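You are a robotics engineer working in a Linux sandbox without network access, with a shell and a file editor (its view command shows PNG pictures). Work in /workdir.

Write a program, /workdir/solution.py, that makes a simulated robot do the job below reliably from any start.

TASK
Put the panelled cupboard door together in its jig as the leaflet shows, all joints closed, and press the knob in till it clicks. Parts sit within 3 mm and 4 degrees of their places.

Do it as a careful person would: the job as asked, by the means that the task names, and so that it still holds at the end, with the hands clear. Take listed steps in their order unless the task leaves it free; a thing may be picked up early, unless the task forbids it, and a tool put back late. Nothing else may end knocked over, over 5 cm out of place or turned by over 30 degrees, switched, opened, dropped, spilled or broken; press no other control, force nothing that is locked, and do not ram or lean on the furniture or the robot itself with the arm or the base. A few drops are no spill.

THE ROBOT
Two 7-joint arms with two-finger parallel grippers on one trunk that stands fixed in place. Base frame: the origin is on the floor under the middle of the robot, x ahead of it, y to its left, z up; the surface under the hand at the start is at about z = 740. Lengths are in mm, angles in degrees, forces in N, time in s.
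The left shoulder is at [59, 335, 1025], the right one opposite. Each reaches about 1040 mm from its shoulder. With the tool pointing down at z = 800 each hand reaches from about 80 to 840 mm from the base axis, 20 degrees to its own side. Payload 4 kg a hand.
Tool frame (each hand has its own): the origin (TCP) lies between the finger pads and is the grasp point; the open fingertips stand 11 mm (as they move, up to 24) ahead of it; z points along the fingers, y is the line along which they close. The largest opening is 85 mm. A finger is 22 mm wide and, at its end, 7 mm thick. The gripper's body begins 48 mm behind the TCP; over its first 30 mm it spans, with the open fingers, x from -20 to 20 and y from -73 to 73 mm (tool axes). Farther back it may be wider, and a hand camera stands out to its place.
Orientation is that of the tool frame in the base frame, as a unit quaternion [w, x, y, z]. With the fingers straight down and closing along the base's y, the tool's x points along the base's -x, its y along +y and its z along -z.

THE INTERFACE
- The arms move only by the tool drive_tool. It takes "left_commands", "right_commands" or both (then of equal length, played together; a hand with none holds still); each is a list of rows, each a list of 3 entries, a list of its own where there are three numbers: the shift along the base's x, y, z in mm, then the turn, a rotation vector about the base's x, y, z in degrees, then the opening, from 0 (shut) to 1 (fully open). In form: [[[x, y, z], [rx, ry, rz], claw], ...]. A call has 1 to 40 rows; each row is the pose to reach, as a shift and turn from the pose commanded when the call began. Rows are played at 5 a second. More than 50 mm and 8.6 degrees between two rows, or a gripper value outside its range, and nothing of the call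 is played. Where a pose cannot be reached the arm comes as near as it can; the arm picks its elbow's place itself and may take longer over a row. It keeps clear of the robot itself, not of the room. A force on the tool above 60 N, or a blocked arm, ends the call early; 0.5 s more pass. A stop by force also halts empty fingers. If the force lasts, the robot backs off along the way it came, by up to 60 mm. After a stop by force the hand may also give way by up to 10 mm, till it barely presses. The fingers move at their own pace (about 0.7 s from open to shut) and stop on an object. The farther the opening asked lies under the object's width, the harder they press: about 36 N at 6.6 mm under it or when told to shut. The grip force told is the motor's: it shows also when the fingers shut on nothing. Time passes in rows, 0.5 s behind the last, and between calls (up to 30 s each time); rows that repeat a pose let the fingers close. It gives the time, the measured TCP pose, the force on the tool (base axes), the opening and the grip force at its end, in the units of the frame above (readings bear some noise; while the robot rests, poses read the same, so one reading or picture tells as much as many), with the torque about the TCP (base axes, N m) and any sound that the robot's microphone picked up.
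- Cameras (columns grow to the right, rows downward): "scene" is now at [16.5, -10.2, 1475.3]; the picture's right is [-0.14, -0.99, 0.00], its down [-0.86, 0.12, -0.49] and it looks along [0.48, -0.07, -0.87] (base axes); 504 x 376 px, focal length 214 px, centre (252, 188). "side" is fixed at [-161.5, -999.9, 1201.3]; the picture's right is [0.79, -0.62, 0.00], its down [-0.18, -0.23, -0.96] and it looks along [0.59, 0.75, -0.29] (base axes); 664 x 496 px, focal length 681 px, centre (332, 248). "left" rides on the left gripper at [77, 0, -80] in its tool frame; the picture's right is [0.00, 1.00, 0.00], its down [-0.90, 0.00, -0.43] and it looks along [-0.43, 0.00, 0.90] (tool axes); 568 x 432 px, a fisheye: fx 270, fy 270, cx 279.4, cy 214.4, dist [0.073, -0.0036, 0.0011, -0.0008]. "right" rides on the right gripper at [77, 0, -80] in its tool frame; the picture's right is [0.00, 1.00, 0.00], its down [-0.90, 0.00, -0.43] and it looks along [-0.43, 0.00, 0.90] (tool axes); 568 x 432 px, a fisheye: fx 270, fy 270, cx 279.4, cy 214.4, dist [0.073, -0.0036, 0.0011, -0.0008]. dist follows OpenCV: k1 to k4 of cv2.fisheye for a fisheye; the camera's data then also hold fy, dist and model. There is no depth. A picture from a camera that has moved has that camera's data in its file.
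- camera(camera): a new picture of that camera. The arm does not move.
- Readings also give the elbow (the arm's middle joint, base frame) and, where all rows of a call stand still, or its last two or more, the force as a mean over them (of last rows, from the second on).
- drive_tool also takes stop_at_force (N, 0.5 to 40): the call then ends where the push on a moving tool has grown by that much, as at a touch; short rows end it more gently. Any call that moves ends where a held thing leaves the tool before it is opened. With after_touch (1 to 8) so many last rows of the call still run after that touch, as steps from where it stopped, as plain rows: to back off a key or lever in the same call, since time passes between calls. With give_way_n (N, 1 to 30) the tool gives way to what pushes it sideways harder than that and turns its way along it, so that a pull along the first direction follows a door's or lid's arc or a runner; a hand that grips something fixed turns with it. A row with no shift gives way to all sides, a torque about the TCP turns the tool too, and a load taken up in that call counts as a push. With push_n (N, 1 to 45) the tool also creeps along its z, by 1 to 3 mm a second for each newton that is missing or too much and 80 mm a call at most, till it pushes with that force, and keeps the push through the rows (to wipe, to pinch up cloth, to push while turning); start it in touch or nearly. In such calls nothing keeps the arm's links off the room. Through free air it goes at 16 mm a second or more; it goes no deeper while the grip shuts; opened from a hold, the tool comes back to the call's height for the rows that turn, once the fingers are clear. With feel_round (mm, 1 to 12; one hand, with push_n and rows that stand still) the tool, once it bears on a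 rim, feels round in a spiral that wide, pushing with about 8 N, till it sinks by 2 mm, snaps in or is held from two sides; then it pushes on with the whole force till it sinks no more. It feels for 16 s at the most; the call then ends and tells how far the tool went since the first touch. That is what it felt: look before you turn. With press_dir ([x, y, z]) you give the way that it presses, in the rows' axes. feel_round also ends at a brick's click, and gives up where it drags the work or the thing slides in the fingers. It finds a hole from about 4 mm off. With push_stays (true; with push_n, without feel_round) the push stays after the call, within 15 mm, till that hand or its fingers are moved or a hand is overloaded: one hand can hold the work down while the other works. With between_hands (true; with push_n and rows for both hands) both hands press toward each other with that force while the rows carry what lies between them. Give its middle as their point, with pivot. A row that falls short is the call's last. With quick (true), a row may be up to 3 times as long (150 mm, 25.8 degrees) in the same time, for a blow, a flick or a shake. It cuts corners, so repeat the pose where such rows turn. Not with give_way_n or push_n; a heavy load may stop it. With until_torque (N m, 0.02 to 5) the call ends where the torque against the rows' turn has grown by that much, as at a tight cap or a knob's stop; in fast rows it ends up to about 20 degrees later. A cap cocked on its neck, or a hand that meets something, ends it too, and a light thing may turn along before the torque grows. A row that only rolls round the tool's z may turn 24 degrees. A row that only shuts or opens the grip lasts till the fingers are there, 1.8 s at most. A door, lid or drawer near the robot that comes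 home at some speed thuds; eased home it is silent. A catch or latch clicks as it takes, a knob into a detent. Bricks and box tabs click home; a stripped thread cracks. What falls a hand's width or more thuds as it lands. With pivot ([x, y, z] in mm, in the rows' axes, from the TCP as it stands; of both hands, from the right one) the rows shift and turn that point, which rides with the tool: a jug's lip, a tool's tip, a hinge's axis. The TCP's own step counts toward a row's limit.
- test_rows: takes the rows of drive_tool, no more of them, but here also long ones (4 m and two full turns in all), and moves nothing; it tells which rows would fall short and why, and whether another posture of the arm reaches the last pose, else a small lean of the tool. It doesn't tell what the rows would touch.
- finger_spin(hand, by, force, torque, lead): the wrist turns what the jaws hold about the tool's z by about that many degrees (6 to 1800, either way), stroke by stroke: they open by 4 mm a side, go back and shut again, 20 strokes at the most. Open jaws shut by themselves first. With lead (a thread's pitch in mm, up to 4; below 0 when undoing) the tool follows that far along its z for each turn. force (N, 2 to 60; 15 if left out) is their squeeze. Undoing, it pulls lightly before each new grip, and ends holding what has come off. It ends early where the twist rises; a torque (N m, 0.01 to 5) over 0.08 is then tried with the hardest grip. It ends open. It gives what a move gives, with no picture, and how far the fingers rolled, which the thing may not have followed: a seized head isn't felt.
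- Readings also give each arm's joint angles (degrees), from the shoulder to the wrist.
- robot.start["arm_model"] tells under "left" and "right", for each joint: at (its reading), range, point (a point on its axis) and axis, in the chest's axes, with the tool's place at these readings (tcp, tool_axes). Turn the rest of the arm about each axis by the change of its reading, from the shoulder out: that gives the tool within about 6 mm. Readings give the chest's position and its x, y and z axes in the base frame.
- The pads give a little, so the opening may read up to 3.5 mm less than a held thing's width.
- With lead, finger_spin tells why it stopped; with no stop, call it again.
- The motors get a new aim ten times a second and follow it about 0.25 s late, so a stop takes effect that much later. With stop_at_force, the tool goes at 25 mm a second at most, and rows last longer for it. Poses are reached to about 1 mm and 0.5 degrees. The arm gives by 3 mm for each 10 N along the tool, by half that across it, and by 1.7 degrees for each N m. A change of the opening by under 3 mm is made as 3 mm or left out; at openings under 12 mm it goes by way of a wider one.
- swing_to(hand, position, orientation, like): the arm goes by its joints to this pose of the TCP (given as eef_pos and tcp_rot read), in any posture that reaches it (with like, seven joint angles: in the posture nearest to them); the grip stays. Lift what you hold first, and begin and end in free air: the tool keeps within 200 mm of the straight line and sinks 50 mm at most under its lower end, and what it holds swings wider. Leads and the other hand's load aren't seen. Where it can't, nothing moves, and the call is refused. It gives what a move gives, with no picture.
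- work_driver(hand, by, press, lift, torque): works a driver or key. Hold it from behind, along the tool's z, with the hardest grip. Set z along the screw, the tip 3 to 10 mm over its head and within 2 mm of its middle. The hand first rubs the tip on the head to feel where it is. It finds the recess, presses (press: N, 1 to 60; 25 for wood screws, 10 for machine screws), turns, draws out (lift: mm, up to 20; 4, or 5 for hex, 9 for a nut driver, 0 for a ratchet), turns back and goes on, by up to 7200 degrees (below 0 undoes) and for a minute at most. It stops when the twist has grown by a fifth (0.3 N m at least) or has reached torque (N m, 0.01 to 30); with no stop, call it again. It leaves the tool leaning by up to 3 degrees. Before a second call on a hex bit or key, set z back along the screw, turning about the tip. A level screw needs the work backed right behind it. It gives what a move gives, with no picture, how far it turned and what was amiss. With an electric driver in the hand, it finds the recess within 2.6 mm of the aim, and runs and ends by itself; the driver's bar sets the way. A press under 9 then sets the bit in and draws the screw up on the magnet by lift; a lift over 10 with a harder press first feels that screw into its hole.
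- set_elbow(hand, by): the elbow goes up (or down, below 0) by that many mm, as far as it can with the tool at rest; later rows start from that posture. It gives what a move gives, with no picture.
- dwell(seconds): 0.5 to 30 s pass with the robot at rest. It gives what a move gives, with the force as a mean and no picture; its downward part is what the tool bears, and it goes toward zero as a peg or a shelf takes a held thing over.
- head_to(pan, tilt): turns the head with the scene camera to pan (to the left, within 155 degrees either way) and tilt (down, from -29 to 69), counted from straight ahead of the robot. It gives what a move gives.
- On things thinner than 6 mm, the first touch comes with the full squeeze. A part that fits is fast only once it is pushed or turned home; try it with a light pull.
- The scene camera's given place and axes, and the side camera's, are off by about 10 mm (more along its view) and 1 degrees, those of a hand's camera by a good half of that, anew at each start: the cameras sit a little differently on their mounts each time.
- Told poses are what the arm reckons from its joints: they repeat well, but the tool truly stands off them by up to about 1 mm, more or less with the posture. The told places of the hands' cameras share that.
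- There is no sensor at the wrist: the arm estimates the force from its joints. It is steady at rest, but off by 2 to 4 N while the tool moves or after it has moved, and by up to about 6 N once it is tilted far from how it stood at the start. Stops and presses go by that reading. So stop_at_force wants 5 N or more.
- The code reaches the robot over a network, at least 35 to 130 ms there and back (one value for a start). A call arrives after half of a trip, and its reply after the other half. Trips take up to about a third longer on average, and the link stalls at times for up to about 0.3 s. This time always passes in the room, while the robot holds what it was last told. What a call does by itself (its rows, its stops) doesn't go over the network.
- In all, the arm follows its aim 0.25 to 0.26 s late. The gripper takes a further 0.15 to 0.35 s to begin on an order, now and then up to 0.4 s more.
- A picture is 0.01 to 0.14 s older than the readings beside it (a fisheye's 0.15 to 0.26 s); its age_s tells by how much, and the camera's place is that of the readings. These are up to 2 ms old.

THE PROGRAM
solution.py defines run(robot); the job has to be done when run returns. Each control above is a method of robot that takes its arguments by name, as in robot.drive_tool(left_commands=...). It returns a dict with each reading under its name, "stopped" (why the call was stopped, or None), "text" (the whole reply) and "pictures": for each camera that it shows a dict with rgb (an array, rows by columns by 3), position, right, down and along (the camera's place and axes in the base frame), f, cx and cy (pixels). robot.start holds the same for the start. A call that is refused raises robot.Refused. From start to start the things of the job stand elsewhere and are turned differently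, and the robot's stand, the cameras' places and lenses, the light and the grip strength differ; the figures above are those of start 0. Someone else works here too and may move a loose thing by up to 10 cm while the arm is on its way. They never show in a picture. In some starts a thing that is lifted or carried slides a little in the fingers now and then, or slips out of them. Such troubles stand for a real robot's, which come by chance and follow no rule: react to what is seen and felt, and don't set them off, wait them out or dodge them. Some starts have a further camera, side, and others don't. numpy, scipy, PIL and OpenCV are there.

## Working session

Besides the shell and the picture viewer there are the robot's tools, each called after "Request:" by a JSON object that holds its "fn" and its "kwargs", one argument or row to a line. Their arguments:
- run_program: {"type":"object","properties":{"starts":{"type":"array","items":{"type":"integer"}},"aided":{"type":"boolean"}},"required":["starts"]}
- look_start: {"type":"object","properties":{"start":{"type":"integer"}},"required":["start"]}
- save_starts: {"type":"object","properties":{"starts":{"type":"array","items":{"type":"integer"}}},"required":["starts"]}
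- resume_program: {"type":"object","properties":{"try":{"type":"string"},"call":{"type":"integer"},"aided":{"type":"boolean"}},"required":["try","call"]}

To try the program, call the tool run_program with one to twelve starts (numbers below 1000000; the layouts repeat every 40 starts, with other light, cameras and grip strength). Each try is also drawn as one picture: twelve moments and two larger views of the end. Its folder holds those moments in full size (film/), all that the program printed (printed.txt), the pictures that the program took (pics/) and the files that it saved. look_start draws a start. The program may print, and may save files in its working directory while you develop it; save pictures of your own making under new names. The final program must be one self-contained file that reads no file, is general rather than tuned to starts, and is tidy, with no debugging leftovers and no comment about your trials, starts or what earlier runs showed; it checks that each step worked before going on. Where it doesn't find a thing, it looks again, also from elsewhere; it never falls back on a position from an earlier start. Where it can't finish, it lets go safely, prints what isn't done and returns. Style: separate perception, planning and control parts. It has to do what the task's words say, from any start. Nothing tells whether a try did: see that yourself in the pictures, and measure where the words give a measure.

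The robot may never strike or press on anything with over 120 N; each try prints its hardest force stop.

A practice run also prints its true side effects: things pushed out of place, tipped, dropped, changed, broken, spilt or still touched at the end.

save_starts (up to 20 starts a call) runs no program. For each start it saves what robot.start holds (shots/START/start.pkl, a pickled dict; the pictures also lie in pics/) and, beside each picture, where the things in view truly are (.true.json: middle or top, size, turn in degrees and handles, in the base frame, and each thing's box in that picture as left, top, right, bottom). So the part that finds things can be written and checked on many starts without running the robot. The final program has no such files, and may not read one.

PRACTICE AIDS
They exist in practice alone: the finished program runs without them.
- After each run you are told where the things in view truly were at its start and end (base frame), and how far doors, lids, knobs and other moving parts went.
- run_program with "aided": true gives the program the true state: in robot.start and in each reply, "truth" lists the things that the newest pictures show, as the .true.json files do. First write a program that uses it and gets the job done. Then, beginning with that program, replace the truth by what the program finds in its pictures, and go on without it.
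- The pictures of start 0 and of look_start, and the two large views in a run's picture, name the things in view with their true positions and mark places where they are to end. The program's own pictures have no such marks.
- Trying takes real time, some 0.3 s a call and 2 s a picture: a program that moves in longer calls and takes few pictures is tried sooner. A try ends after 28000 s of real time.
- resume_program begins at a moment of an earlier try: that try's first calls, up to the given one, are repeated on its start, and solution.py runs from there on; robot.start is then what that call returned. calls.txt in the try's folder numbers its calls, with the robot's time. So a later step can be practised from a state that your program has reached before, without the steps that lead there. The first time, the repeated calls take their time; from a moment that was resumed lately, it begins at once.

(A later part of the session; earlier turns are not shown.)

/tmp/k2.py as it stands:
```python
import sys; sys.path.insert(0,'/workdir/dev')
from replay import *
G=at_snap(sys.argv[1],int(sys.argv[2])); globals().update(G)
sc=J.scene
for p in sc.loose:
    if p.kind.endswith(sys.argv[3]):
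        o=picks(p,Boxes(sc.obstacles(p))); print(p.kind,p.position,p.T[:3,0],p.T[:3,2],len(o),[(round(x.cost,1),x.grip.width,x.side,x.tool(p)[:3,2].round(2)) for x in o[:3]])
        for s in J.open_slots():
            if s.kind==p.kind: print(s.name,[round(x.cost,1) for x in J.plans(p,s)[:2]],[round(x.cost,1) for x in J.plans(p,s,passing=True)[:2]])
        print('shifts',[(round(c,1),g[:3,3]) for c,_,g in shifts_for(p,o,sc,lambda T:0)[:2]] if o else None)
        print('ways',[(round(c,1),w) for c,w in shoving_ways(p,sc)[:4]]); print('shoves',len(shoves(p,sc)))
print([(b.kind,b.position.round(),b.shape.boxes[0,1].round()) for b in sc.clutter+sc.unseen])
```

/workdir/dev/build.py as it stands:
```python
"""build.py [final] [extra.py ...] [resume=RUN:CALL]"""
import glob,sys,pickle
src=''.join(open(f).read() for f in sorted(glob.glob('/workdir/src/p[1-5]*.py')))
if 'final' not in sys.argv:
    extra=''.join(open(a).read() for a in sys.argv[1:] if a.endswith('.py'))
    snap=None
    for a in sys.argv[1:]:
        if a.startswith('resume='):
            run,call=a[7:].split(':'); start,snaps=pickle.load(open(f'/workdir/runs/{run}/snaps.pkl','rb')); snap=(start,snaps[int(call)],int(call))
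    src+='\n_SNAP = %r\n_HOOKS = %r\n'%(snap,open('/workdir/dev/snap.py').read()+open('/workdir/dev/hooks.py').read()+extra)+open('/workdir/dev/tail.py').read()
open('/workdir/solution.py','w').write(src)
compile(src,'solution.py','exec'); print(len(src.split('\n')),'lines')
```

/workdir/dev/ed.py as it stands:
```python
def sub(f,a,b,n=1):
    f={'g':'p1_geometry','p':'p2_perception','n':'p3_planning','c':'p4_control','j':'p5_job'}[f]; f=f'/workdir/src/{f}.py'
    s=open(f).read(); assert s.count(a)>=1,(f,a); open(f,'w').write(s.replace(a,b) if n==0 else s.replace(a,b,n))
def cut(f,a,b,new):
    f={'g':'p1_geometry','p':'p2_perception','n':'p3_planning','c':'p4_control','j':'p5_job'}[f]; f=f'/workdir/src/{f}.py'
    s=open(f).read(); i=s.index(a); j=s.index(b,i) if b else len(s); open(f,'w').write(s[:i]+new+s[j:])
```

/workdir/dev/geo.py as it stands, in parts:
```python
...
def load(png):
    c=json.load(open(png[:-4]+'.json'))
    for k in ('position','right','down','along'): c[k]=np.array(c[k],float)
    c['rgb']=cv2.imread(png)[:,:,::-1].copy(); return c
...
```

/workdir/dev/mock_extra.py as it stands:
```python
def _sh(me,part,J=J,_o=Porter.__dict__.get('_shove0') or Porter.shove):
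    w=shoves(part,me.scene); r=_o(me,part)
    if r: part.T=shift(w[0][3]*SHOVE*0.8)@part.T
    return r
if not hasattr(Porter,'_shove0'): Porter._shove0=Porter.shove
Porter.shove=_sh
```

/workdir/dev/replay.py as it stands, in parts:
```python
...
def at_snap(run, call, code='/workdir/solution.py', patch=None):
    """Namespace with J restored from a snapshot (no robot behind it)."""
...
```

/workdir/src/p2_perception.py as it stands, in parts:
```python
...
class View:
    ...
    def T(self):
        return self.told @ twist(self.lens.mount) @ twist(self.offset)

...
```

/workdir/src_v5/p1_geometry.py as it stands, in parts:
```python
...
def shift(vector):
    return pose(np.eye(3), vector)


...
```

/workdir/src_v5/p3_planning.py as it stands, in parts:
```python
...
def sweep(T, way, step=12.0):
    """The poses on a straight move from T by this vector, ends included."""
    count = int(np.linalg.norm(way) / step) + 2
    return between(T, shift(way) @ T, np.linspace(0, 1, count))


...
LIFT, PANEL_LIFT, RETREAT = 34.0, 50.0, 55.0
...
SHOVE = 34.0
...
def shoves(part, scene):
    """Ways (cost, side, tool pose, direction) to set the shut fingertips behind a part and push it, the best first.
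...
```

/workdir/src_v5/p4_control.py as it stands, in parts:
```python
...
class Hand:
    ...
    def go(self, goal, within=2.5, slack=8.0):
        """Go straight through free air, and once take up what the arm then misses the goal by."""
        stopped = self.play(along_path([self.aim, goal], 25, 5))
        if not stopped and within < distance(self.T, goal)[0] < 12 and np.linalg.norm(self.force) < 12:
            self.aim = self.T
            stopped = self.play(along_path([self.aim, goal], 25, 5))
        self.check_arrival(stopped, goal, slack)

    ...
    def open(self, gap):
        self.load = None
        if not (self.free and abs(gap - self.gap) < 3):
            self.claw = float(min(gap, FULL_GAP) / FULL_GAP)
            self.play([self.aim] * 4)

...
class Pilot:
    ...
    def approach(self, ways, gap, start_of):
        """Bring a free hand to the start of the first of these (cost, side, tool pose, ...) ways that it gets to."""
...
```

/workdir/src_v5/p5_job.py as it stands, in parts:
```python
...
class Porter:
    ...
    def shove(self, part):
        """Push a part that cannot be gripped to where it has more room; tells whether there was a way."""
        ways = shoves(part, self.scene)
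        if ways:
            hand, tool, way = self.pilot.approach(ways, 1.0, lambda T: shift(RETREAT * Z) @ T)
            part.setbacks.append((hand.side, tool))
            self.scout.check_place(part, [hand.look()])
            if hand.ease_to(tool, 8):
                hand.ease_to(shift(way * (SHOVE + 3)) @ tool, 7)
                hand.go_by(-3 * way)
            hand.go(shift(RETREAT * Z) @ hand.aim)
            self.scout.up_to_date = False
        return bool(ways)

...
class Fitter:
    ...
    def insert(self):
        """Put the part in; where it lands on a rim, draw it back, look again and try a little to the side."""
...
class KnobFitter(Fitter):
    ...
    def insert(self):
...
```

```bash
cd /workdir && sed -n 360,600p src/p3_planning.py
```

```text
    return found[:5]


# ---- Grips -------------------------------------------------------------------

class Grip:
    """A place of the tool in a part's frame, the width it shuts on, and how little it is liked.

    A rough grip does not hold the part truly enough for a joint; it serves to lay it elsewhere.
    """

    def __init__(self, T, width, cost, rough=False):
        self.T, self.width, self.cost, self.rough = T, width, cost, rough


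HALF_TURNS = [np.eye(4), turn(X, 180), turn(Y, 180), turn(Z, 180)]
KNOB_ROLLS = [turn(X, angle) for angle in range(0, 360, 20)]
SYMMETRIES = {"plain stile": HALF_TURNS[::2], "drilled stile": HALF_TURNS[:1], "end rail": HALF_TURNS[::2],
              "middle rail": HALF_TURNS, "panel": HALF_TURNS, "knob": KNOB_ROLLS}


def pinch(tip, approach, closing, tilt, width):
    """The tool with its fingertips at a point, tilted from the approach about the line they close along."""
    along = turn(closing, tilt)[:3, :3] @ approach
    return frame(np.cross(closing, along), along, np.asarray(tip) - fingertip(width) * along)


def bar_grips(places, tilts, liked_tilt):
    """Grips across a bar's thickness from an edge, and across its width from a face, also leaning sideways."""
    for (place, cost), tilt in itertools.product(places, tilts):
        corner, slope = 11 * abs(np.sin(np.radians(tilt))), np.tan(np.radians(tilt))
        cost += 0.5 * ((abs(tilt) - liked_tilt) / 45) ** 2 + excess(abs(tilt), 45, 15)
        depth = WIDTH / 2 - 4 - corner
        yield Grip(pinch((place - slope * depth, -depth, 0), -Y, -Z, tilt, THICKNESS), THICKNESS, cost)
        depth = THICKNESS / 2 - 2.5 - corner
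        for lean in (0, -8, 8, -15, 15):
            width, tip = WIDTH + abs(lean) / 7, (place - slope * depth, 0, 0.45 * abs(lean) - depth)
            T = about(tip, turn(X, lean)) @ pinch(tip, -Z, Y, tilt, width)
            yield Grip(T, width, cost + abs(lean) / 5, lean != 0)


def panel_grips():
    """Grips on the faces from the upper edge or a side, and across the raised field from one face."""
    for place, tilt in itertools.product((0, -12, 12, -22, 22), range(-48, 49, 12)):
        T = pinch((place, PANEL_HEIGHT / 2 - 42, 0), -Y, Z, tilt, FIELD_THICKNESS)
        yield Grip(T, FIELD_THICKNESS, 0.5 * (tilt / 45) ** 2 + abs(place) / 60)
    for place, tilt in itertools.product((0, 28), (0, -24, 24)):
        T = pinch((PANEL_WIDTH / 2 - 40, place, 0), -X, Z, tilt, FIELD_THICKNESS)
        yield Grip(T, FIELD_THICKNESS, 1 + 0.5 * (tilt / 45) ** 2)
    for place, tilt in itertools.product((0, 20), (0, -20, 20)):
        tip = (0, place, PANEL_EDGE / 2 + 11 * abs(np.sin(np.radians(tilt))))
        yield Grip(pinch(tip, -Z, X, tilt, FIELD_WIDTH), FIELD_WIDTH, 4 + place / 20 + abs(tilt) / 5)


def knob_grips():
    """Grips across the head, and from end to end."""
    for angle, (depth, aside, cost) in itertools.product(range(0, 181, 15), ((8, 0, 0), (4.5, 0, 1.5), (4.5, -6, 2), (4.5, 6, 2))):
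        T = pinch(depth * turn(Y, angle)[:3, 0], X, Y, angle, 2 * HEAD_RADIUS) @ shift(aside * X)
        yield Grip(T, 2 * HEAD_RADIUS, cost + 0.5 * ((angle - 40) / 60) ** 2, depth < 8 or angle > 50)
    length = PIN_TIP - HEAD_BACK
    for droop, tilt in itertools.product((0, 12), (0, -20, 20)):
        tip = (0, 0, 11 * abs(np.sin(np.radians(tilt))) - 7.5)
        T = shift(X * (HEAD_BACK + length / 2)) @ turn(Y, -droop) @ pinch(tip, -Z, X, tilt, length)
        yield Grip(T, length, 3 + abs(tilt) / 20, True)


@lru_cache(maxsize=None)
def grips_of(kind):
    if kind == "knob":
        basic, copies = knob_grips(), KNOB_ROLLS[:1]
    elif kind == "panel":
        basic, copies = panel_grips(), HALF_TURNS
    elif kind.endswith("stile"):
        places = [(0, 0.0), (-30, 0.4), (30, 0.4), (-72, 1.0), (72, 1.0)]
        basic, copies = bar_grips(places, (0, -20, 20, -40, 40), 0), HALF_TURNS[:2]
    else:
        places = [(12, 0.0), (-12, 0.0), (32, 0.4), (-32, 0.4), (44, 1.2), (-44, 1.2)]
        basic, copies = bar_grips(places, (0, -15, 15, -30, 30, -45, 45, -55, 55), 45), HALF_TURNS[:2]
    return [Grip(copy @ grip.T @ flip, grip.width, grip.cost, grip.rough) for grip in basic
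            for copy in copies for flip in (HALF_TURNS[0], HALF_TURNS[3])]


# ---- The door ----------------------------------------------------------------

class Slot:
    """A place in the door: the part's pose in the jig, its way in, and what guides it there."""

    def __init__(self, name, kind, T, way, travel, mates):
        self.name, self.kind, self.T, self.way, self.travel, self.mates = name, kind, T, way, travel, mates


def door_slots():
    shoulders = PLATE + WIDTH
    top = frame(Y, -X, Z * (shoulders + RAIL_LENGTH + WIDTH / 2))
    rails = ("right rail", "middle rail", "left rail")
    slots = [Slot("bottom stile", "plain stile", frame(-Y, -X, Z * (PLATE + WIDTH / 2)), -Z, JIG_TOP - PLATE, ())]
    for name, place in zip(rails, (-1, 0, 1)):
        T = frame(-Z if place > 0 else Z, -X, (0, place * RAIL_PITCH, shoulders + RAIL_LENGTH / 2))
        slots.append(Slot(name, "end rail" if place else "middle rail", T, -Z, TENON_LENGTH, ("bottom stile",)))
    for name, place, mates in (("right panel", -1, rails[:2]), ("left panel", 1, rails[1:])):
        T = frame(-Y, -X, (0, place * RAIL_PITCH / 2, shoulders - GROOVE_DEPTH + PANEL_HEIGHT / 2))
        slots.append(Slot(name, "panel", T, -Z, GROOVE_DEPTH + RAIL_LENGTH + TENON_LENGTH, mates))
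    slots.append(Slot("top stile", "drilled stile", top, -Z, TENON_LENGTH, rails))
    slots.append(Slot("knob", "knob", shift(apply(top, HOLE_PLACE) - COLLAR * X), X, PIN_TIP - COLLAR, ("top stile",)))
    return {slot.name: slot for slot in slots}


SLOTS = door_slots()
STAGES = [["bottom stile"], ["right rail", "middle rail", "left rail"], ["right panel", "left panel"],
          ["top stile"], ["knob"]]
HOVER = 5.0


def door_play(scene):
    """The jig and the door's parts, set to their true places, with the play that each has there."""
    frees = [Free(scene.jig, (0.001,) * 6)]
    for name, body in scene.door.items():
        body.T = scene.jig.T @ SLOTS[name].T
        foot = shift(np.r_[body.position[:2], BENCH + PLATE])
        frees.append(Free(body, (0.5, 0.5, 0.2, 0.1, 0.4, 0.15 if body.kind.endswith("stile") else 0.7), foot))
    return frees


def seat(slot, jig, door):
    """Where a part belongs, given where the parts that take it truly stand."""
    if slot.kind == "knob":
        return door["top stile"].T @ inv(SLOTS["top stile"].T) @ slot.T
    T = jig.T @ slot.T
    if not slot.mates:
        return T
    if len(slot.mates) == 1:
        strayed = door[slot.mates[0]].T @ inv(jig.T @ SLOTS[slot.mates[0]].T)
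        mortise = T[:3, 3] - Z * RAIL_LENGTH / 2
        return shift((apply(strayed, mortise) - mortise) * (1, 1, 0)) @ T
    mouth = np.array([RAIL_LENGTH / 2 + 8, 0, 0])
    truly = np.array([apply(door[name].T, mouth * np.sign(door[name].T[2, 0])) for name in slot.mates])
    line = truly[-1] - truly[0]
    yaw = signed_angle(jig.T[:3, 1], unit(line * (1, 1, 0)), Z)
    return pose(turn(Z, yaw)[:3, :3] @ T[:3, :3], np.r_[truly.mean(0)[:2], T[2, 3]])


# ---- Taking, passing and placing ---------------------------------------------

LIFT, PANEL_LIFT, RETREAT = 34.0, 50.0, 55.0


class Pick:
    """A way to take a part: the hand, its grip and opening, and how the part stands when gripped."""

    def __init__(self, side, grip, stance, opening, cost):
        self.side, self.grip, self.stance, self.opening, self.cost = side, grip, stance, opening, cost

    def tool(self, part):
        return part.T @ self.stance @ self.grip.T

    def lift(self, part):
        """Straight up; a standing panel is drawn out along its own height."""
        up = (part.T @ self.stance)[:3, 1]
        return PANEL_LIFT * up * np.sign(up[2]) if part.kind == "panel" and abs(up[2]) > 0.9 else LIFT * Z

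    def above(self, part):
        return within_reach(self.side, shift(self.lift(part)) @ self.tool(part))


def stances(part):
    """Other poses, with their costs, that come to the same or that the part takes up freely."""
    if part.kind == "knob":
        level = turn(X, signed_angle(part.T[:3, 2], Z - part.T[2, 0] * part.T[:3, 0], part.T[:3, 0]))
        return [(level @ roll, 0.0) for roll in KNOB_ROLLS]
    if part.kind == "panel" and abs(part.T[2, 1]) > 0.9:
        foot = -Y * np.sign(part.T[2, 1]) * (PANEL_HEIGHT - RACK_TOP + RACK_FLOOR) / 2
        return [(about(foot, turn(X, lean)), 0.4 * abs(lean)) for lean in (0, -1.2, 1.2, -2.1, 2.1)]
    return [(np.eye(4), 0.0)]


def hand_room(poses, gaps, fixed):
    """The clearance of the hand at each of the poses, with its own opening at each."""
    room = np.zeros(len(poses))
    for gap in set(gaps):
        room[gaps == gap] = clearance(poses[gaps == gap], hand_boxes(gap), fixed, 6.0)
    return room


def setbacks_at(part, side, tool):
    """How often this hand has failed to take the part in much this way."""
    return sum(side == failed and np.less(distance(tool, T), (30, 22)).all() for failed, T in part.setbacks)


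def picks(part, fixed, rough=True):
    """All ways to take a part from where it is, the best first."""
    grips = [grip for grip in grips_of(part.kind) if rough or not grip.rough]
    options = [Pick(None, grip, stance, 0, cost + grip.cost) for stance, cost in stances(part) for grip in grips]
    options = [option for option in options if option.tool(part)[2, 2] < -0.25]
    if not options:
        return []
    tools, widths = np.array([o.tool(part) for o in options]), np.array([o.grip.width for o in options])
    lifts = [np.array([shift(1.5 * Z + share * o.lift(part)) for o in options]) @ tools for share in (0, 0.35, 0.7, 1)]
    efforts = {side: np.maximum(strain(side, tools), strain(side, lifts[1])) for side in (LEFT, RIGHT)}
    left = np.flatnonzero(np.isfinite(np.minimum(*efforts.values())))
    left = left[hand_room(tools[left], widths[left], fixed) > 1.2]
    found = []
    for spare, extra in ((16, 0.0), (9, 0.8), (6, 2.5)):
        room = np.min([hand_room(poses[left], widths[left] + spare, fixed) for poses in lifts], axis=0)
        for k, gap in zip(left[room > 1.5], room[room > 1.5]):
            option, cost = options[k], options[k].cost + extra + excess(-gap, -4, 4)
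            found += [Pick(side, option.grip, option.stance, min(widths[k] + spare, FULL_GAP - 3),
                           cost + effort[k] + 3 * setbacks_at(part, side, tools[k]))
                      for side, effort in efforts.items() if np.isfinite(effort[k])]
        left = left[room <= 1.5]
    return sorted(found, key=lambda pick: pick.cost)


def release_gap(grip):
    return grip.width + (10 if grip.width < FIELD_WIDTH else 6)


def placing_cost(side, grip, goal, way, travel, fixed):
    """How awkward it is to bring a gripped part to a goal along a way, and to let go there."""
    tool = goal @ grip.T
    if tool[2, 2] > 0.05:
        return np.inf
    coming, leaving = sweep(tool, -way * (travel + HOVER + 6), 25), sweep(tool, -tool[:3, 2] * RETREAT, 28)
    cost = strain(side, np.concatenate([coming, leaving])).max()
    if not np.isfinite(cost):
        return np.inf
    room = min(clearance(coming, hand_boxes(grip.width), fixed).min(),
               clearance(leaving, hand_boxes(release_gap(grip)), fixed).min())
    return cost + excess(-room, -4, 4) + 0.5 * (tool[2, 0] > 0.3) if room > 1.2 else np.inf


def placings(side, grips, slot, goal, fixed):
    """For each grip that allows it, the least cost of seating the part and the symmetry to use."""
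    found = {}
    for grip in grips:
        options = [(placing_cost(side, grip, goal @ symmetry, slot.way, slot.travel, fixed), k)
                   for k, symmetry in enumerate(SYMMETRIES[slot.kind])]
        cost, k = min(options)
        if np.isfinite(cost):
            found[grip] = cost, SYMMETRIES[slot.kind][k]
    return found
```

```bash
cd /workdir && sed -n 1,88p src/p3_planning.py; sed -n 745,853p src/p3_planning.py
```

```text
# =============================================================================
# Planning
# =============================================================================

# ---- What an arm reaches -----------------------------------------------------

LEFT, RIGHT = 1, -1
SHOULDER = np.array([60.0, 335.0, 1025.0])
UPPER_ARM, FOREARM, WRIST_TO_TCP = 420.8, 314.4, 309.4
REACH = 731.0
JOINT_LIMITS = np.array([168, 120, 168, 141, 168, 113, 168])
BENT_WRIST = 14.0  # a swing cannot end with the wrist straighter than this
SWIVELS, BENDS = np.array(list(itertools.product(range(-40, 81, 15), (1, -1))), float).T


def shoulder(side):
    return SHOULDER * (1, side, 1)


def wrists(poses):
    return poses[..., :3, 3] - WRIST_TO_TCP * poses[..., :3, 2]


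def signed_angle(a, b, axis):
    return np.degrees(np.arctan2((np.cross(a, b) * axis).sum(-1), (a * b).sum(-1)))


def postures(side, poses):
    """Joint angles for each pose, swivel of the elbow and bend of the wrist, and how far each wrist is out."""
    mirror = np.array([1.0, side, 1.0])
    along, across = (poses[:, None, :3, 2] * mirror), -side * poses[:, None, :3, 1] * mirror
    wrist = (wrists(poses) * mirror - SHOULDER)[:, None]
    reach, line = np.linalg.norm(wrist, axis=-1, keepdims=True), unit(wrist)
    foot = (UPPER_ARM ** 2 - FOREARM ** 2 + reach ** 2) / (2 * reach)
    up, angles = unit(Z - line[..., 2:] * line), np.radians(SWIVELS)[:, None]
    elbow = foot * line + np.sqrt(np.maximum(UPPER_ARM ** 2 - foot ** 2, 1)) * (
        np.cos(angles) * up + np.sin(angles) * np.cross(up, line))
    upper, fore = unit(elbow), unit(wrist - elbow)
    second, fourth = unit(np.cross(Z, upper)), unit(np.cross(upper, fore))
    sixth = unit(np.cross(fore, along)) * BENDS[:, None]
    joints = [(Y, second, -Z), (Z, upper, second), (second, fourth, upper), (upper, fore, fourth),
              (fourth, sixth, fore), (fore, along, sixth), (sixth, across, along)]
    return np.stack([signed_angle(*joint) for joint in joints], -1), reach[:, 0, 0]


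def excess(value, start, scale):
    return (np.maximum(value - start, 0) / scale) ** 2


def strains(side, poses):
    """How awkward each pose is in each posture; infinite where it is out of reach."""
    joints, reach = postures(side, poses)
    q = np.abs(joints)
    cost = (excess(reach, 690, 45)[:, None] + excess(q[..., 3], 125, 15) + excess(q[..., 5], 95, 20)
            + excess(q[..., [0, 2, 4]], 125, 40).sum(-1) + 0.6 * excess(-q[..., 5], -25, 20)
            + excess(q[..., 6], 145, 30) + 0.5 * ((SWIVELS - 20) / 50) ** 2)
    wrist = wrists(poses)
    cost += (excess(-wrist[:, 0], -260, 45) * (side * wrist[:, 1] < 330) + excess(-side * wrist[:, 1], 0, 160))[:, None]
    return np.where((reach > REACH)[:, None] | (q > JOINT_LIMITS).any(-1), np.inf, cost), joints


def strain(side, poses):
    poses = np.asarray(poses)
    return strains(side, poses.reshape(-1, 4, 4))[0].min(1).reshape(poses.shape[:-2])


def wrist_flips(a, b):
    return a[..., 5] * b[..., 5] < 0


def best_postures(side, poses, now, laden=False, later=None):
    """Postures at the first pose from which the further ones are easily reached, the best first.

    A laden wrist is loath to bend the other way, now or when it carries its load to a later pose.
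    """
    cost, joints = strains(side, np.asarray(poses))
    wraps = (np.abs(np.diff(joints, axis=0)) > 150).any((0, 2))
    first = joints[0]
    cost = cost.max(0) + 5 * wraps + np.linalg.norm(first - now, axis=1) / (200 if laden else 400)
    cost += 4 * laden * wrist_flips(first, now) + np.where(np.abs(first[:, 5]) < BENT_WRIST, np.inf, 0)
    if later is not None:
        effort, ends = strains(side, later[None])
        onward = effort + np.linalg.norm(ends - first[:, None], axis=-1) / 200 + 4 * wrist_flips(ends, first[:, None])
        cost += np.minimum(onward.min(1), 20)
    return [first[k] for k in np.argsort(cost) if np.isfinite(cost[k])]

# ---- Laying a part down where it is handier ----------------------------------

def free_spots(part, jig, fixed):
    """Roomy places on the bench about the jig where the part could lie: a few for each way it may point."""
    rest = KNOB_LYING if part.kind == "knob" else shift(Z * (BENCH + part.shape.boxes[:, 1, 2].max()))
    origin = jig.position * (1, 1, 0)
    places = origin + np.array(list(itertools.product(range(-240, 60, 25), range(-330, 400, 25), [0])))
    spots = []
    for yaw in range(0, 360, 30):
        poses = np.array([shift(place) for place in places]) @ turn(Z, yaw) @ rest
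        nearest = places[:, 0] + apply(turn(Z, yaw), part.shape.skin)[:, 0].min()
        room = clearance(shift(Z * 0.5) @ poses, part_boxes(part), fixed, cap=70)
        worth = room / 35 - (np.linalg.norm(places[:, :2] - (480, 0), axis=1) / 230) ** 2
        worth[(room < 14) | (nearest < origin[0] - BRINK + (60 if part.kind == "knob" else 15))] = -np.inf
        for _ in range(3):
            k = worth.argmax()
            if np.isfinite(worth[k]):
                spots.append((worth[k], poses[k]))
                worth[np.linalg.norm(places - places[k], axis=1) < 110] = -np.inf
    return sorted(spots, key=lambda spot: -spot[0])


def resting_ways(part):
    """The moves of a lying part after which it rests at the same spot: rolled, turned over, or a bar on its edge."""
    if part.kind in ("knob", "panel"):
        return SYMMETRIES[part.kind]
    return HALF_TURNS[:2] + [shift(Z * (WIDTH - THICKNESS) / 2) @ turn(X, angle) for angle in (-90, 90)]


def layings(part, pick, spot):
    """The poses at a spot in which the part can be laid with this pick's grip, the hand pointing down."""
    poses = [spot @ way for way in resting_ways(part)]
    return [T for T, tool in zip(poses, poses @ pick.grip.T) if tool[2, 2] < -0.5 and abs(tool[2, 1]) < 0.3]


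def best_laying(part, options, spot, fixed):
    """The pick, and the part's pose at the spot, with which it is laid there most easily."""
    best, tried = (np.inf, None, None), 0
    for pick in options:
        if pick.cost >= best[0] or tried >= 30:
            break
        poses = layings(part, pick, spot)
        tried += bool(poses)
        for T in poses:
            cost = pick.cost + placing_cost(pick.side, pick.grip, shift(Z) @ T, -Z, 20, fixed)
            if cost < best[0]:
                best = (cost, pick, T)
    return best


def shifts_for(part, options, scene, onward, bound=np.inf):
    """Ways (cost, pick, new pose) to lay a part where the rest, as onward(pose) tells it, costs less than the bound."""
    others = [body for body in scene.obstacles(part) if body is not scene.bench]
    fixed, found = Boxes(scene.obstacles(part)), []
    for worth, spot in free_spots(part, scene.jig, Boxes(others)):
        cost, pick, goal = best_laying(part, options, spot, fixed)
        rest = onward(goal) if pick else np.inf
        if rest < bound:
            found.append((cost - worth + 2 * rest, pick, goal))
            if len(found) >= 8 and min(option[0] for option in found) < options[0].cost + 1:
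                break
    return sorted(found, key=lambda option: option[0])


# ---- Pushing a part that cannot be gripped -----------------------------------

SHOVE = 34.0


def shoving_ways(part, scene):
    """The level directions (cost, direction) in which a part is free to slide to a handier place, the best first."""
    others = Boxes(body for body in scene.obstacles(part) if body is not scene.bench)
    fixed, found = Boxes(scene.obstacles(part)), []
    for heading in range(0, 360, 20):
        way = turn(Z, heading)[:3, 0]
        path = sweep(shift(Z) @ part.T, SHOVE * way, 8)
        room = clearance(path, part_boxes(part), others, 40)
        nearest = apply(path[-1], part.shape.skin)[:, 0].min() - scene.jig.position[0]
        if room.min() > min(room[0], 3) - 1.5 and nearest > 50 - BRINK:
            cost = min([pick.cost for pick in picks(part.at(path[-1]), fixed)[:1]] + [8.0])
            found.append((cost + (room[0] - room[-1]) / 12, way))
    return sorted(found, key=lambda option: option[0])


def shoves(part, scene):
    """Ways (cost, side, tool pose, direction) to set the shut fingertips behind a part and push it, the best first.

    A knob that stands on its head is pushed by its pin, so that it falls over.
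    """
    fixed, own, fingers = Boxes(scene.obstacles(part)), part_boxes(part, part.T), hand_boxes(0)
    top, found = apply(part.T, part.shape.skin)[:, 2].max(), []
    heights = [height for height in BENCH + np.array([3, PLATE + 2, RACK_TOP + 3, JIG_TOP + 3]) if height < top - 8]
    if part.kind == "knob" and part.T[2, 0] > 0.9:
        heights = [top - 9]
    leans = [np.eye(4)] + [turn(axis, angle) for axis in (X, Y) for angle in (-20, 20, -40, 40)]
    for worth, way in shoving_ways(part, scene)[:8]:
        for height, roll, lean in itertools.product(heights, range(0, 360, 90), leans):
            tool = frame(way, -Z) @ lean @ turn(Z, roll)
            corners = apply(tool, [(x, y, fingertip(0)) for x in span(11) for y in span(7.5)])
            tool = shift(np.r_[part.position[:2], height] - np.r_[corners.mean(0)[:2], corners[:, 2].min()]) @ tool
            behind = sweep(tool, -way * (part.shape.radius + 40), 2.5)
            tool = behind[np.argmax(clearance(behind, fingers, own, 5) > 3)]
            path = np.concatenate([sweep(tool, Z * RETREAT, 14), sweep(tool, way * (SHOVE + 3), 14)])
            room = min(clearance(path, fingers, fixed, 6).min(), clearance(path[:5], fingers, own, 6).min())
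            if room > 1.5:
                cost = worth + (height - BENCH) / 15 + (1 - lean[2, 2]) * 4 + excess(-room, -5, 4)
                found += [(cost + strain(side, path).max() + 3 * setbacks_at(part, side, tool), side, tool, way)
                          for side in (LEFT, RIGHT)]
    return sorted((option for option in found if np.isfinite(option[0])), key=lambda option: option[0])
```

```bash
cd /workdir && grep -n "HAND\b\|def hand_shape\|def gripper\|def fingertip\|def shelf\|SHELF" src/p1_geometry.py; sed -n '/^def fingertip/,/^class Body/p' src/p1_geometry.py | head -70; head -20 runs/022_start68/log.txt | cut -c1-200; sed -n 44,54p runs/022_start68/log.txt | cut -c1-200; ls runs/022_start68 runs/022_start68/film | head -30
```

```text
281:def shelf_shape():
327:def fingertip(gap):
350:def hand_shape(gap, own_view=False):
def fingertip(gap):
    """How far the fingertips stand ahead of the TCP: the linkage moves them out as it shuts."""
    return np.sqrt(57.5 ** 2 - (gap / 2 - 5.5) ** 2) - 33.0


def finger_boxes(gap):
    tip, inner, boxes = fingertip(gap), gap / 2, []
    for half_x, (y0, y1), (z0, z1) in (
            (11, (inner, inner + 7.5), (tip - 7, tip)),
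            (11, (inner, inner + 11), (tip - 20, tip - 7)),
            (11, (inner, inner + 14), (tip - 39, tip - 20)),
            (17, (inner, inner + 33), (tip - 60, tip - 39)),
            (20, (min(inner, 14), 58 + gap * 0.18), (-108, tip - 60))):
        boxes += [((-half_x, y0, z0), (half_x, y1, z1)), ((-half_x, -y1, z0), (half_x, -y0, z1))]
    return boxes


PALM_BOXES = [((-32, -38, -100), (32, 38, -70)), ((-38, -38, -200), (38, 38, -100)),
              ((-60, -22, -130), (-30, 22, -80)), ((30, -46, -195), (84, 46, -125))]
LENS_BOX = ((38, -24, -130), (108, 24, -74))


@lru_cache(maxsize=None)
def hand_shape(gap, own_view=False):
    """The gripper in its tool frame; a hand's own camera does not see its housing."""
    boxes = finger_boxes(gap) + PALM_BOXES[:3]
    if not own_view:
        boxes += [PALM_BOXES[3], LENS_BOX, ((-44, -44, -350), (44, 44, -200))]
    return Shape([block(*zip(low, high)) for low, high in boxes], has_edges=False)
[ 29]   no way right [516.  -2. 924.] [ 518. -109.  862.] [ 0.26  0.76 -0.6 ]
[ 29]   no way right [516.  -2. 924.] [444. -77. 836.] [ 0.71  0.56 -0.44]
[ 44]   no way left [518. 141. 861.] [444. 109. 836.] [ 0.71 -0.56 -0.44]
[ 51] calibrate 0.94 11 [568.42  10.6  740.  ] [-0.    0.    0.11] [array([-3.42, -1.92, -2.28, -0.02, -0.33, -0.44]), array([ 0.89,  7.02, 17.42, -0.76,  0.56, -0.26])]
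[ 51]   snap 51
[ 51]     presence panel [ 634. -264.  808.] 0.58
[ 51]     presence panel [ 633. -264.  808.] 0.55
[ 51]     presence panel [ 634. -265.  808.] 0.63
[ 51]     presence panel [ 633. -233.  808.] 0.31
[ 51]     presence panel [ 635. -285.  808.] 0.48
[ 51]     presence panel [ 564. -265.  808.] 0.48
[ 51]     presence panel [ 563. -256.  808.] 0.37
[ 51]     presence panel [ 564. -277.  808.] 0.42
[ 51]     presence panel [ 564. -247.  808.] 0.37
[ 51]     presence panel [ 562. -290.  809.] 0.56
[ 56]   post [-0.28 -0.44  0.85] [-0.34 -0.41  0.85]
[ 56]   no way left [485.  21. 913.] [582.  30. 815.] [ 0.5  -0.16 -0.85]
[ 65]   post [-0.35  0.43  0.83] [-0.34  0.41  0.85]
[ 65]   likeliest knob [636.9   41.53 752.1 ]
[ 70]   post [-0.07  0.83  0.55] [-0.06  0.82  0.57]
[ 99]   stock panel [ 633.6  -264.91  808.48] [ 0. -1.  0.] [-0.  0.  1.]
[ 99]   stock panel [ 561.65 -290.11  808.5 ] [-0.01 -1.    0.  ] [0. 0. 1.]
[ 99]   stock plain stile [496.88 347.79 750.  ] [-0.99 -0.12  0.  ] [ 0.12 -0.99 -0.  ]
[ 99]   stock drilled stile [594.5  240.65 750.  ] [0.99 0.15 0.  ] [-0.15  0.99  0.  ]
[ 99]   stock end rail [379.73 -16.76 750.  ] [ 0.71  0.7  -0.  ] [-0.7   0.71  0.  ]
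[ 99]   stock end rail [ 395.34 -236.13  750.  ] [ 1.    0.07 -0.  ] [-0.07  1.   -0.  ]
[ 99]   stock middle rail [ 753.07 -108.54  750.  ] [0.34 0.94 0.  ] [-0.94  0.34 -0.  ]
[ 99]   stock knob [636.9   41.53 752.1 ] [ 0.33  0.91 -0.25] [-0.94  0.34 -0.02]
[ 99]   clutter [([524.0, -447.0], [84.0, 179.0, 24.0]), ([398.0, 130.0], [19.0, 21.0, 24.0]), ([245.0, 383.0], [16.0, 8.0, 24.0])]
[ 99]   snap 99
[ 99] INSTALL bottom stile 2.0
runs/022_start68:
calls.txt
film
film.png
log.txt
pics
printed.txt
snaps.pkl
solution.py
tape.pkl

runs/022_start68/film:
00_0s.png
01_26s.png
02_50s.png
03_85s.png
04_126s.png
05_166s.png
06_207s.png
07_260s.png
08_324s.png
09_426s.png
10_528s.png
11_647s.png
```

```bash
cd /workdir && sed -n 275,325p src/p1_geometry.py; python - <<'E'
from PIL import Image
im=Image.open('/workdir/runs/022_start68/film.png'); print(im.size)
E
```

```text
    slot = RACK_PITCH / 2
    parts = [span(55), span(slot - 3.55), (slot + 3.55, 55), (-55, -slot - 3.55)]
    heights = [(0, RACK_FLOOR)] + [(RACK_FLOOR, RACK_TOP)] * 3
    return Shape([block(xs, span(60), zs) for xs, zs in zip(parts, heights)])


def shelf_shape():
    """The shelf behind the jig, from the foot of its front edge, with room for the leaflet that leans on it."""
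    solids = [block((0, 210), span(250), (62, 78))] + [block((10.4, 190), span(8.6, y), (0, 62)) for y in (-230, 230)]
    leaflet = [((x, -212, low), (210, 212, high)) for x, low, high in ((22, 78, 160), (73, 160, 250), (129, 250, 350))]
    return Shape(solids, [(s.vertices.min(0), s.vertices.max(0)) for s in solids] + leaflet, 10.0)


def obstacle(kind, T, xs, ys, zs):
    return Body(kind, T, Shape([block(xs, ys, zs)], has_edges=False))


def make_shapes():
    return {"stile": stile_shape(0), "plain stile": stile_shape(1), "drilled stile": stile_shape(1, True),
            "rail": rail_shape(0), "end rail": rail_shape(1), "middle rail": rail_shape(2),
            "panel": panel_shape(), "knob": knob_shape(), "jig": jig_shape(), "rack": rack_shape(),
            "shelf": shelf_shape()}


SHAPES = make_shapes()
BENCH = 740.0
BRINK = 277.0  # how far the bench's front edge lies before the middle of the jig


class Scene:
    """What stands where: the jig, things and unseen spaces to keep clear of, loose parts, and the door so far."""

    def __init__(self):
        self.jig = self.rack = None
        self.furniture, self.clutter, self.unseen, self.loose, self.door = [], [], [], [], {}
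        self.bench = obstacle("bench", shift(Z * BENCH), (0, 1400), span(1400), (-200, 0))

    def standing(self):
        return [body for body in (self.jig, self.rack) if body] + self.furniture + list(self.door.values())

    def things(self, without=None):
        return self.standing() + [body for body in self.loose if body is not without]

    def obstacles(self, without=None):
        return [self.bench] + self.clutter + self.unseen + self.things(without)


FULL_GAP = 85.0
CAMERA = frame(Y, (-0.43, 0, 0.90), (77, 0, -80))
DOWN = frame(-X, -Z)

(1280, 1000)
```

View /workdir/runs/022_start68/film.png

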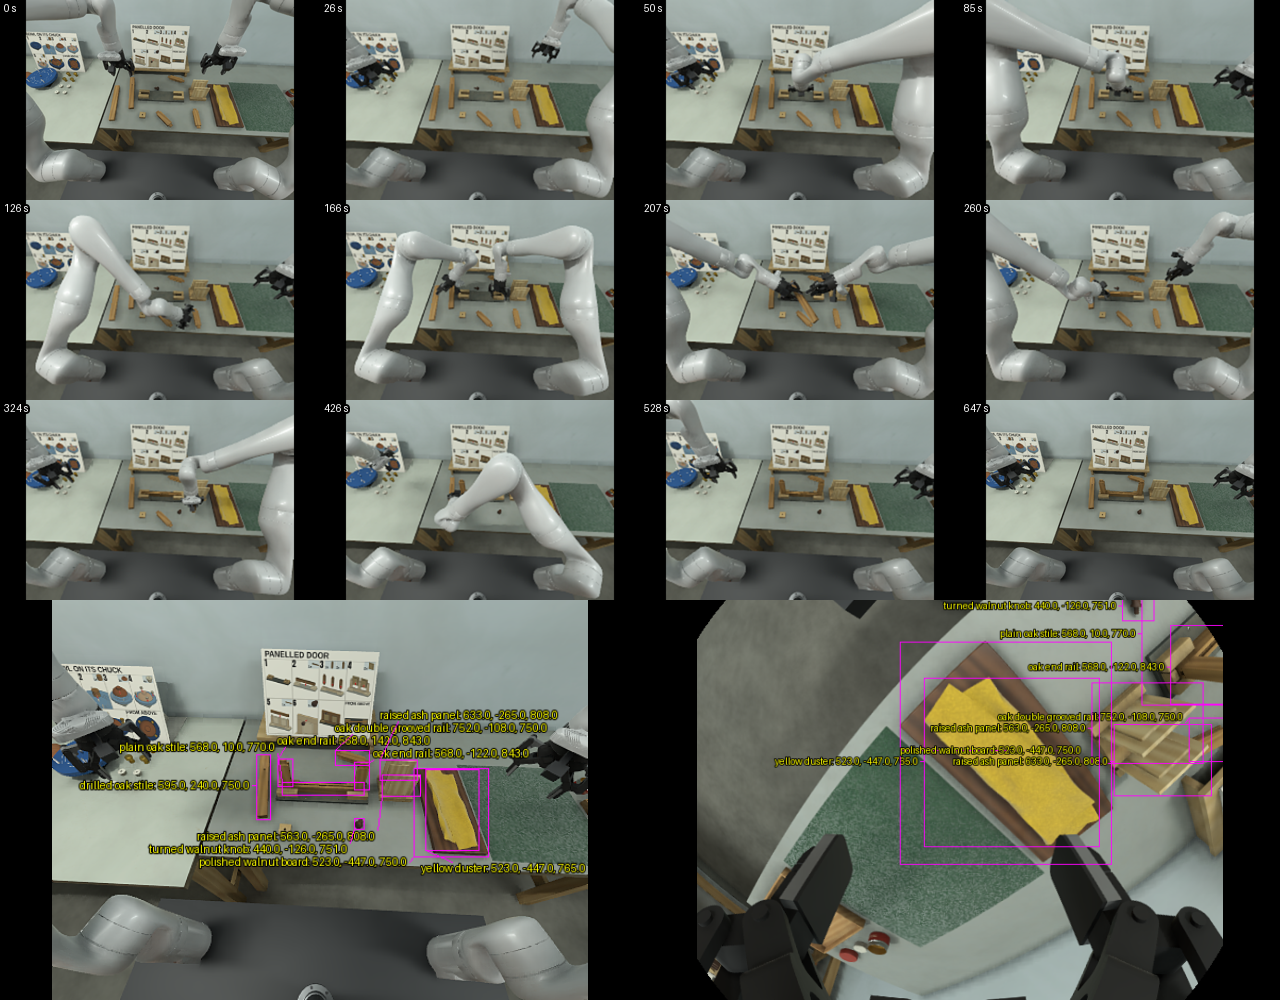

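```bash
cd /workdir && python - <<'E'
import sys; sys.path.insert(0,'dev')
from ed import *
sub('n',"sweep(tool, Z * RETREAT, 14), sweep(tool, way * (SHOVE + 3), 14)])","sweep(tool, -tool[:3, 2] * RETREAT, 14), sweep(tool, way * (SHOVE + 3), 14)])")
sub('j',"self.pilot.approach(ways, 1.0, lambda T: shift(RETREAT * Z) @ T)","self.pilot.approach(ways, 1.0, lambda T: T @ shift(-Z * RETREAT))")
sub('j',"            hand.go(shift(RETREAT * Z) @ hand.aim)\n","            hand.go(hand.aim @ shift(-Z * RETREAT))\n")
E
cat >> /tmp/k2.py <<'E'
for p in sc.loose:
    if p.kind.endswith(sys.argv[3]):
        for c,side,tool,way in shoves(p,sc)[:5]: print(round(c,1),side,tool[:3,3].round(),tool[:3,2].round(2),tool[:3,0].round(2),way.round(2))
E
time python /tmp/k2.py 022_start68 148 "middle rail"; ls shots | tr '\n' ' '; python - <<'E'
import json,glob
for s in (28,68):
    for f in glob.glob(f'/workdir/shots/{s}/pics/*scene.true.json'):
        d=json.load(open(f)); d=d if isinstance(d,list) else d.get('things',d)
        print(s,[(x['name'],x.get('centre')) for x in d if 'rail' in x['name']])
E
```

```text
middle rail [ 753.07 -108.54  750.  ] [0.34 0.94 0.  ] [-0. -0.  1.] 0 []
middle rail [] []
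shifts None
ways [(np.float64(0.1), array([-1.,  0.,  0.])), (np.float64(0.3), array([-0.94,  0.34,  0.  ])), (np.float64(0.5), array([-0.77,  0.64,  0.  ])), (np.float64(1.0), array([-0.94, -0.34,  0.  ]))]
shoves 0
[('clutter', array([ 524., -447.,  740.]), array([ 84., 179.,  24.])), ('clutter', array([398., 130., 740.]), array([19., 21., 24.])), ('clutter', array([245., 383., 740.]), array([16.,  8., 24.]))]
0 1 10 11 12 13 14 15 16 17 18 19 2 20 21 22 23 24 25 26 27 28 29 3 30 31 32 33 34 35 36 37 38 39 4 5 6 7 8 9 28 [('oak end rail', [379.0, -17.0, 750.0]), ('oak end rail', [395.0, -236.0, 750.0]), ('oak double grooved rail', [752.0, -108.0, 750.0])]
real	0m4.850s
user	0m4.944s
sys	0m0.208s
```

```bash
cd /workdir && cat dev/mock.py | cut -c1-220
```

```text
"""Kinematic dry run of planning and control on true layouts (no pictures)."""
import sys, os, pickle, time
os.environ['REPLAY']='1'; os.environ['OMP_NUM_THREADS']='1'; os.environ['OPENBLAS_NUM_THREADS']='1'
exec(compile(open('/workdir/solution.py').read(),'sol','exec'))
exec('\n'.join(l for l in open('/workdir/dev/dbg.py').read().split('\n') if not l.startswith('for _f in')))
class Fake:
    class Refused(Exception): pass
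    def __init__(s,n):
        s.start=pickle.load(open(f'/workdir/shots/{n}/start.pkl','rb')); s.r={k:v for k,v in s.start.items() if k!='pictures'}; s.r['clock']=0; s.width={}; s.swings=0
        s.T={h:qpose(s.start,h) for h in ('left','right')}; s.chain={}
    def reply(s,text=''):
        for h in s.T:
            x,y,z,w=Rotation.from_matrix(s.T[h][:3,:3]).as_quat(); s.r[h+'_eef_pos']=s.T[h][:3,3].tolist(); s.r[h+'_tcp_rot']=[w,x,y,z]
            s.r[h+'_elbow']=s.chain[h].forward(np.array([s.r[h+'_joint angles']]))[1][0]
        return dict(s.r,stopped=None,text=text)
    def follow(s,h,rows):
        q=np.array(s.r[h+'_joint angles']); T0=s.T[h]; T=T0
        for m,r,c in rows:
            T=pose(Rotation.from_rotvec(r,degrees=True).as_matrix()@T0[:3,:3],T0[:3,3]+m)
            if distance(T,T0)[0]<1e-6 and distance(T,T0)[1]<1e-6: continue
            cost,J=strains(1 if h=='left' else -1,T[None]); d=np.abs(J[0]-q).sum(1)+np.where(np.isfinite(cost[0]),0,1e5)
            if d.min()>=1e5: return None,None
            q=J[0,d.argmin()]
        return T,q
    def drive_tool(s,**k):
        for h in s.T:
            rows=k.get(h+'_commands')
            if rows:
                assert 1<=len(rows)<=40
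                T,q=s.follow(h,rows)
                if T is not None: s.T[h]=T; s.r[h+'_joint angles']=q
                s.r[h+'_finger_gap']=rows[-1][2]*85 if rows[-1][2]>0 else s.width[h]
                s.r['clock']+=0.6+0.2*len(rows)
        return dict(s.reply(),heard='snap')
    def test_rows(s,**k):
        h=list(k)[0].split('_')[0]
        return {'text':'ok' if s.follow(h,k[h+'_commands'])[0] is not None else 'rows fall short'}
    def swing_to(s,hand,position,orientation,like):
        w,x,y,z=orientation; s.T[hand]=pose(Rotation.from_quat([x,y,z,w]).as_matrix(),position); s.r[hand+'_joint angles']=like; s.r['clock']+=3.9; s.swings+=1
        return s.reply()
    def dwell(s,seconds): s.r['clock']+=1; return s.reply()
Joiner.ATTEMPTS=1
def dry(n,edit=None):
    _LOG.clear(); _N[0]=0
    F=Fake(n); rec=_Rec(F); J=Joiner(rec); tr=truth_scene(n)
    if edit: edit(tr)
    for h in J.rig.hands.values(): F.chain[h.name]=h.chain
    def bearings(me):
        for k in ('jig','rack','furniture','clutter','loose'): setattr(me.scene,k,getattr(tr,k))
    Scout.get_bearings=bearings
    Scout.take_stock=lambda me:setattr(me,'up_to_date',True)
    tr.furniture.append(obstacle('wall',tr.furniture[0].T,(125,210),span(900),(0,900)))
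    Scout.check_place=Scout.measure_load=lambda *a,**k:None
    Hand.look=lambda h:type('V',(),{'T':h.T@CAMERA})
    def looks_home(me,v,p,sl): p.T=me.scene.jig.T@sl.T; return True
    Scout.looks_home=looks_home
    if not hasattr(Hand,'_shut'): Hand._shut=Hand.shut
    def shut(h,w): F.width[h.name]=w; return h._shut(w)
    Hand.shut=shut
    exec(open('/workdir/dev/mock_extra.py').read(),globals(),{'F':F,'J':J}) if os.path.exists('/workdir/dev/mock_extra.py') else None
    t=time.process_time(); err=''
    try: J.work(); J.leave()
    except Trouble as e: err='FAIL '+str(e)
    L='\n'.join(_LOG); open(f'/tmp/mock_{n}.txt','w').write(L)
    print(n,'clock %d'%F.r['clock'],'swings',F.swings,'cpu %d'%(time.process_time()-t),'lays',[l.split('LAY ')[1].split(' [')[0] for l in _LOG if 'LAY' in l],'hand',L.count('HANDOVER'),'noway',L.count('no way'),'nopost',
    return J
if __name__=='__main__':
    for n in eval(sys.argv[1]): dry(n)
```

```bash
cd /workdir && git status 2>/dev/null | head -3; diff -r src src_v5 | head -60; python dev/build.py && time python dev/mock.py "[28]" | cut -c1-250; grep -n "middle rail" /tmp/mock_28.txt | cut -c1-200; sed -n '/def truth_scene/,/return/p' dev/dbg.py | cut -c1-240
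```

```text
diff -r src/p2_perception.py src_v5/p2_perception.py
666c666
<     points, depth, in_full_view = edge_face(bar, side, across), 0.0, False
---
>     points, votes = edge_face(bar, side, across), []
674,676c674,678
<             depth = max(depth, groove_depth(across, shade))
<             in_full_view |= bool(good.sum() >= 12 and tall[good].mean() > 15)
<     return 1 if depth > 0.3 else -1 if in_full_view and depth < 0.18 else 0
---
>             votes.append((tall[good].mean(), groove_depth(across, shade)))
>     if not votes:
>         return 0
>     depth = max(votes)[1]
>     return 1 if depth > 0.3 else -1 if depth < 0.12 else 0
diff -r src/p3_planning.py src_v5/p3_planning.py
847c847
<             path = np.concatenate([sweep(tool, -tool[:3, 2] * RETREAT, 14), sweep(tool, way * (SHOVE + 3), 14)])
---
>             path = np.concatenate([sweep(tool, Z * RETREAT, 14), sweep(tool, way * (SHOVE + 3), 14)])
diff -r src/p5_job.py src_v5/p5_job.py
294c294
<             hand, tool, way = self.pilot.approach(ways, 1.0, lambda T: T @ shift(-Z * RETREAT))
---
>             hand, tool, way = self.pilot.approach(ways, 1.0, lambda T: shift(RETREAT * Z) @ T)
300c300
<             hand.go(hand.aim @ shift(-Z * RETREAT))
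---
>             hand.go(shift(RETREAT * Z) @ hand.aim)
2984 lines
28 clock 637 swings 100 cpu 46 lays ['middle rail', 'knob'] hand 2 noway 4 nopost 0 costs ['2.0', '0.0', '0.3', '1.6', '0.0', '0.0', '2.2', '0.0'] [] 
37:[ 36] SHOVE middle rail [ 752. -108.  750.]
47:[ 47] TAKE middle rail [ 756.72 -134.79  750.  ] -1 cost 4.1 toolz [ 0.21  0.8  -0.57] w 37 open 46 rough
59:[ 57] LAY middle rail [478.  80. 750.] [-0. -1.  0.]
84:[ 89] INSTALL middle rail 0.0
85:[ 89] TAKE middle rail [478.  80. 750.] -1 cost 0.0 toolz [ 0.    0.71 -0.71] w 36 open 52 
110:[115] CLOSED middle rail
def truth_scene(s):
    T=truth(s); sc=Scene()
    pan=sorted([t['centre'] for t in T if 'panel' in t['name']])
    jx=round((pan[0][0]-13)/50)*50+18
    if len(pan)==1 and False: pass
    jy=pan[0][1]+275
    sc.jig=Body('jig',shift((jx,jy,740))); sc.rack=Body('rack',shift((jx+30,jy-275,740)))
    sc.furniture=[Body('shelf',shift((jx+210.6,jy+30,740)))]
    sc.clutter=[Body('clutter',shift((jx-45,jy-457,740)),Shape([block(span(182),span(87),(0,24)),block(span(169),span(74),(0,48))],has_edges=False)),obstacle('clutter',shift((jx-170,jy+120,740)),span(22),span(22),(0,24))]
    for x in (-5,65): sc.loose.append(Body('panel',frame(-Y,-X,(jx+x,jy-275,808.5))))
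    for t in T:
        n=t['name']
        if 'stile' in n: sc.loose.append(Body('plain stile' if 'plain' in n else 'drilled stile',shift(t['centre'])@turn(Z,t['yaw'])))
        elif 'rail' in n: sc.loose.append(Body('middle rail' if 'double' in n else 'end rail',shift(t['centre'])@turn(Z,t['yaw']-90)))
        elif 'knob' in n:
            for dy in (30,60,0,90,-30,120,-60,150,-90,180,210,240):
                R=turn(Z,t['yaw']+dy)@turn(Y,90-t['tilt']); k=Body('knob',shift(t['centre'])@R@shift((-10.5,0,0)))
                P=apply(k.T,np.concatenate([x.vertices for x in k.shape.solids]))
                if not any(x.holds(apply(inv(b.T),P)).sum()>3 for b in [sc.jig]+sc.clutter+sc.loose for x in b.shape.solids): break
            sc.loose.append(k)
    return sc
real	0m49.939s
user	0m46.621s
sys	0m0.866s
```

```bash
cd /workdir && cat > /tmp/k3.py <<'E'
import sys; sys.path.insert(0,'/workdir/dev')
from replay import *
G=at_snap(sys.argv[1],int(sys.argv[2])); globals().update(G)
sc=J.scene
print(sc.jig.position,[(b.kind,b.position,b.T[:3,0]) for b in sc.furniture])
E
python /tmp/k3.py 022_start68 148; sed -n '/^def find_furniture/,/^def racked_panels/p' src/p2_perception.py; sed -n 37,47p /tmp/mock_28.txt | cut -c1-200; grep -c SHOVE /tmp/mock_*.txt | grep -v ":0"
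```

```text
[568.42  10.6  740.  ] [('shelf', array([777.41,  40.25, 740.  ]), array([ 1.,  0., -0.])), ('wall', array([777.41,  40.25, 740.  ]), array([ 1.,  0., -0.]))]
def find_furniture(views, scene):
    """Find the shelf behind the jig and the rack beside it."""
    shelf = Body("shelf", scene.jig.T @ shift((210, 30, 0)))
    locate(views, shelf, [scene.jig], on_bench(10, 1))
    scene.furniture = [shelf, obstacle("wall", shelf.T, (125, 210), span(900), (0, 900))]
    level = Slice(views, BENCH + RACK_TOP - 4)
    guesses = best_matches(level.oak, outline(SHAPES["rack"])[:1], np.arange(-20, 21, 5.0), count=3, least=0.3)
    for _, T in guesses:
        rack = Body("rack", shift(Z * BENCH) @ T)
        if locate(views, rack, scene.standing() + racked_panels(rack), on_bench(5, 2.5)) > SURE:
            scene.rack = rack
            return


def racked_panels(rack):
[ 36] SHOVE middle rail [ 752. -108.  750.]
[ 38]   SOUND snap
[ 39]   SOUND snap
[ 43]   approach right [731.82 -41.27 769.54] [ 0.34  0.06 -0.94] [-0.17  0.98 -0.  ] [ 0.17 -0.98  0.  ]
[ 44]   SOUND snap
[ 44]   feel right (8,) False went [ 18.53   3.27 -51.68] left [0. 0. 0.] F [0. 0. 0.]
[ 45]   SOUND snap
[ 45]   feel right (7,) False went [  6.42 -36.44   0.  ] left [0. 0. 0.] F [0. 0. 0.]
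[ 46]   SOUND snap
[ 47]   SOUND snap
[ 47] TAKE middle rail [ 756.72 -134.79  750.  ] -1 cost 4.1 toolz [ 0.21  0.8  -0.57] w 37 open 46 rough
/tmp/mock_1.txt:4
/tmp/mock_28.txt:1
/tmp/mock_36.txt:5
```

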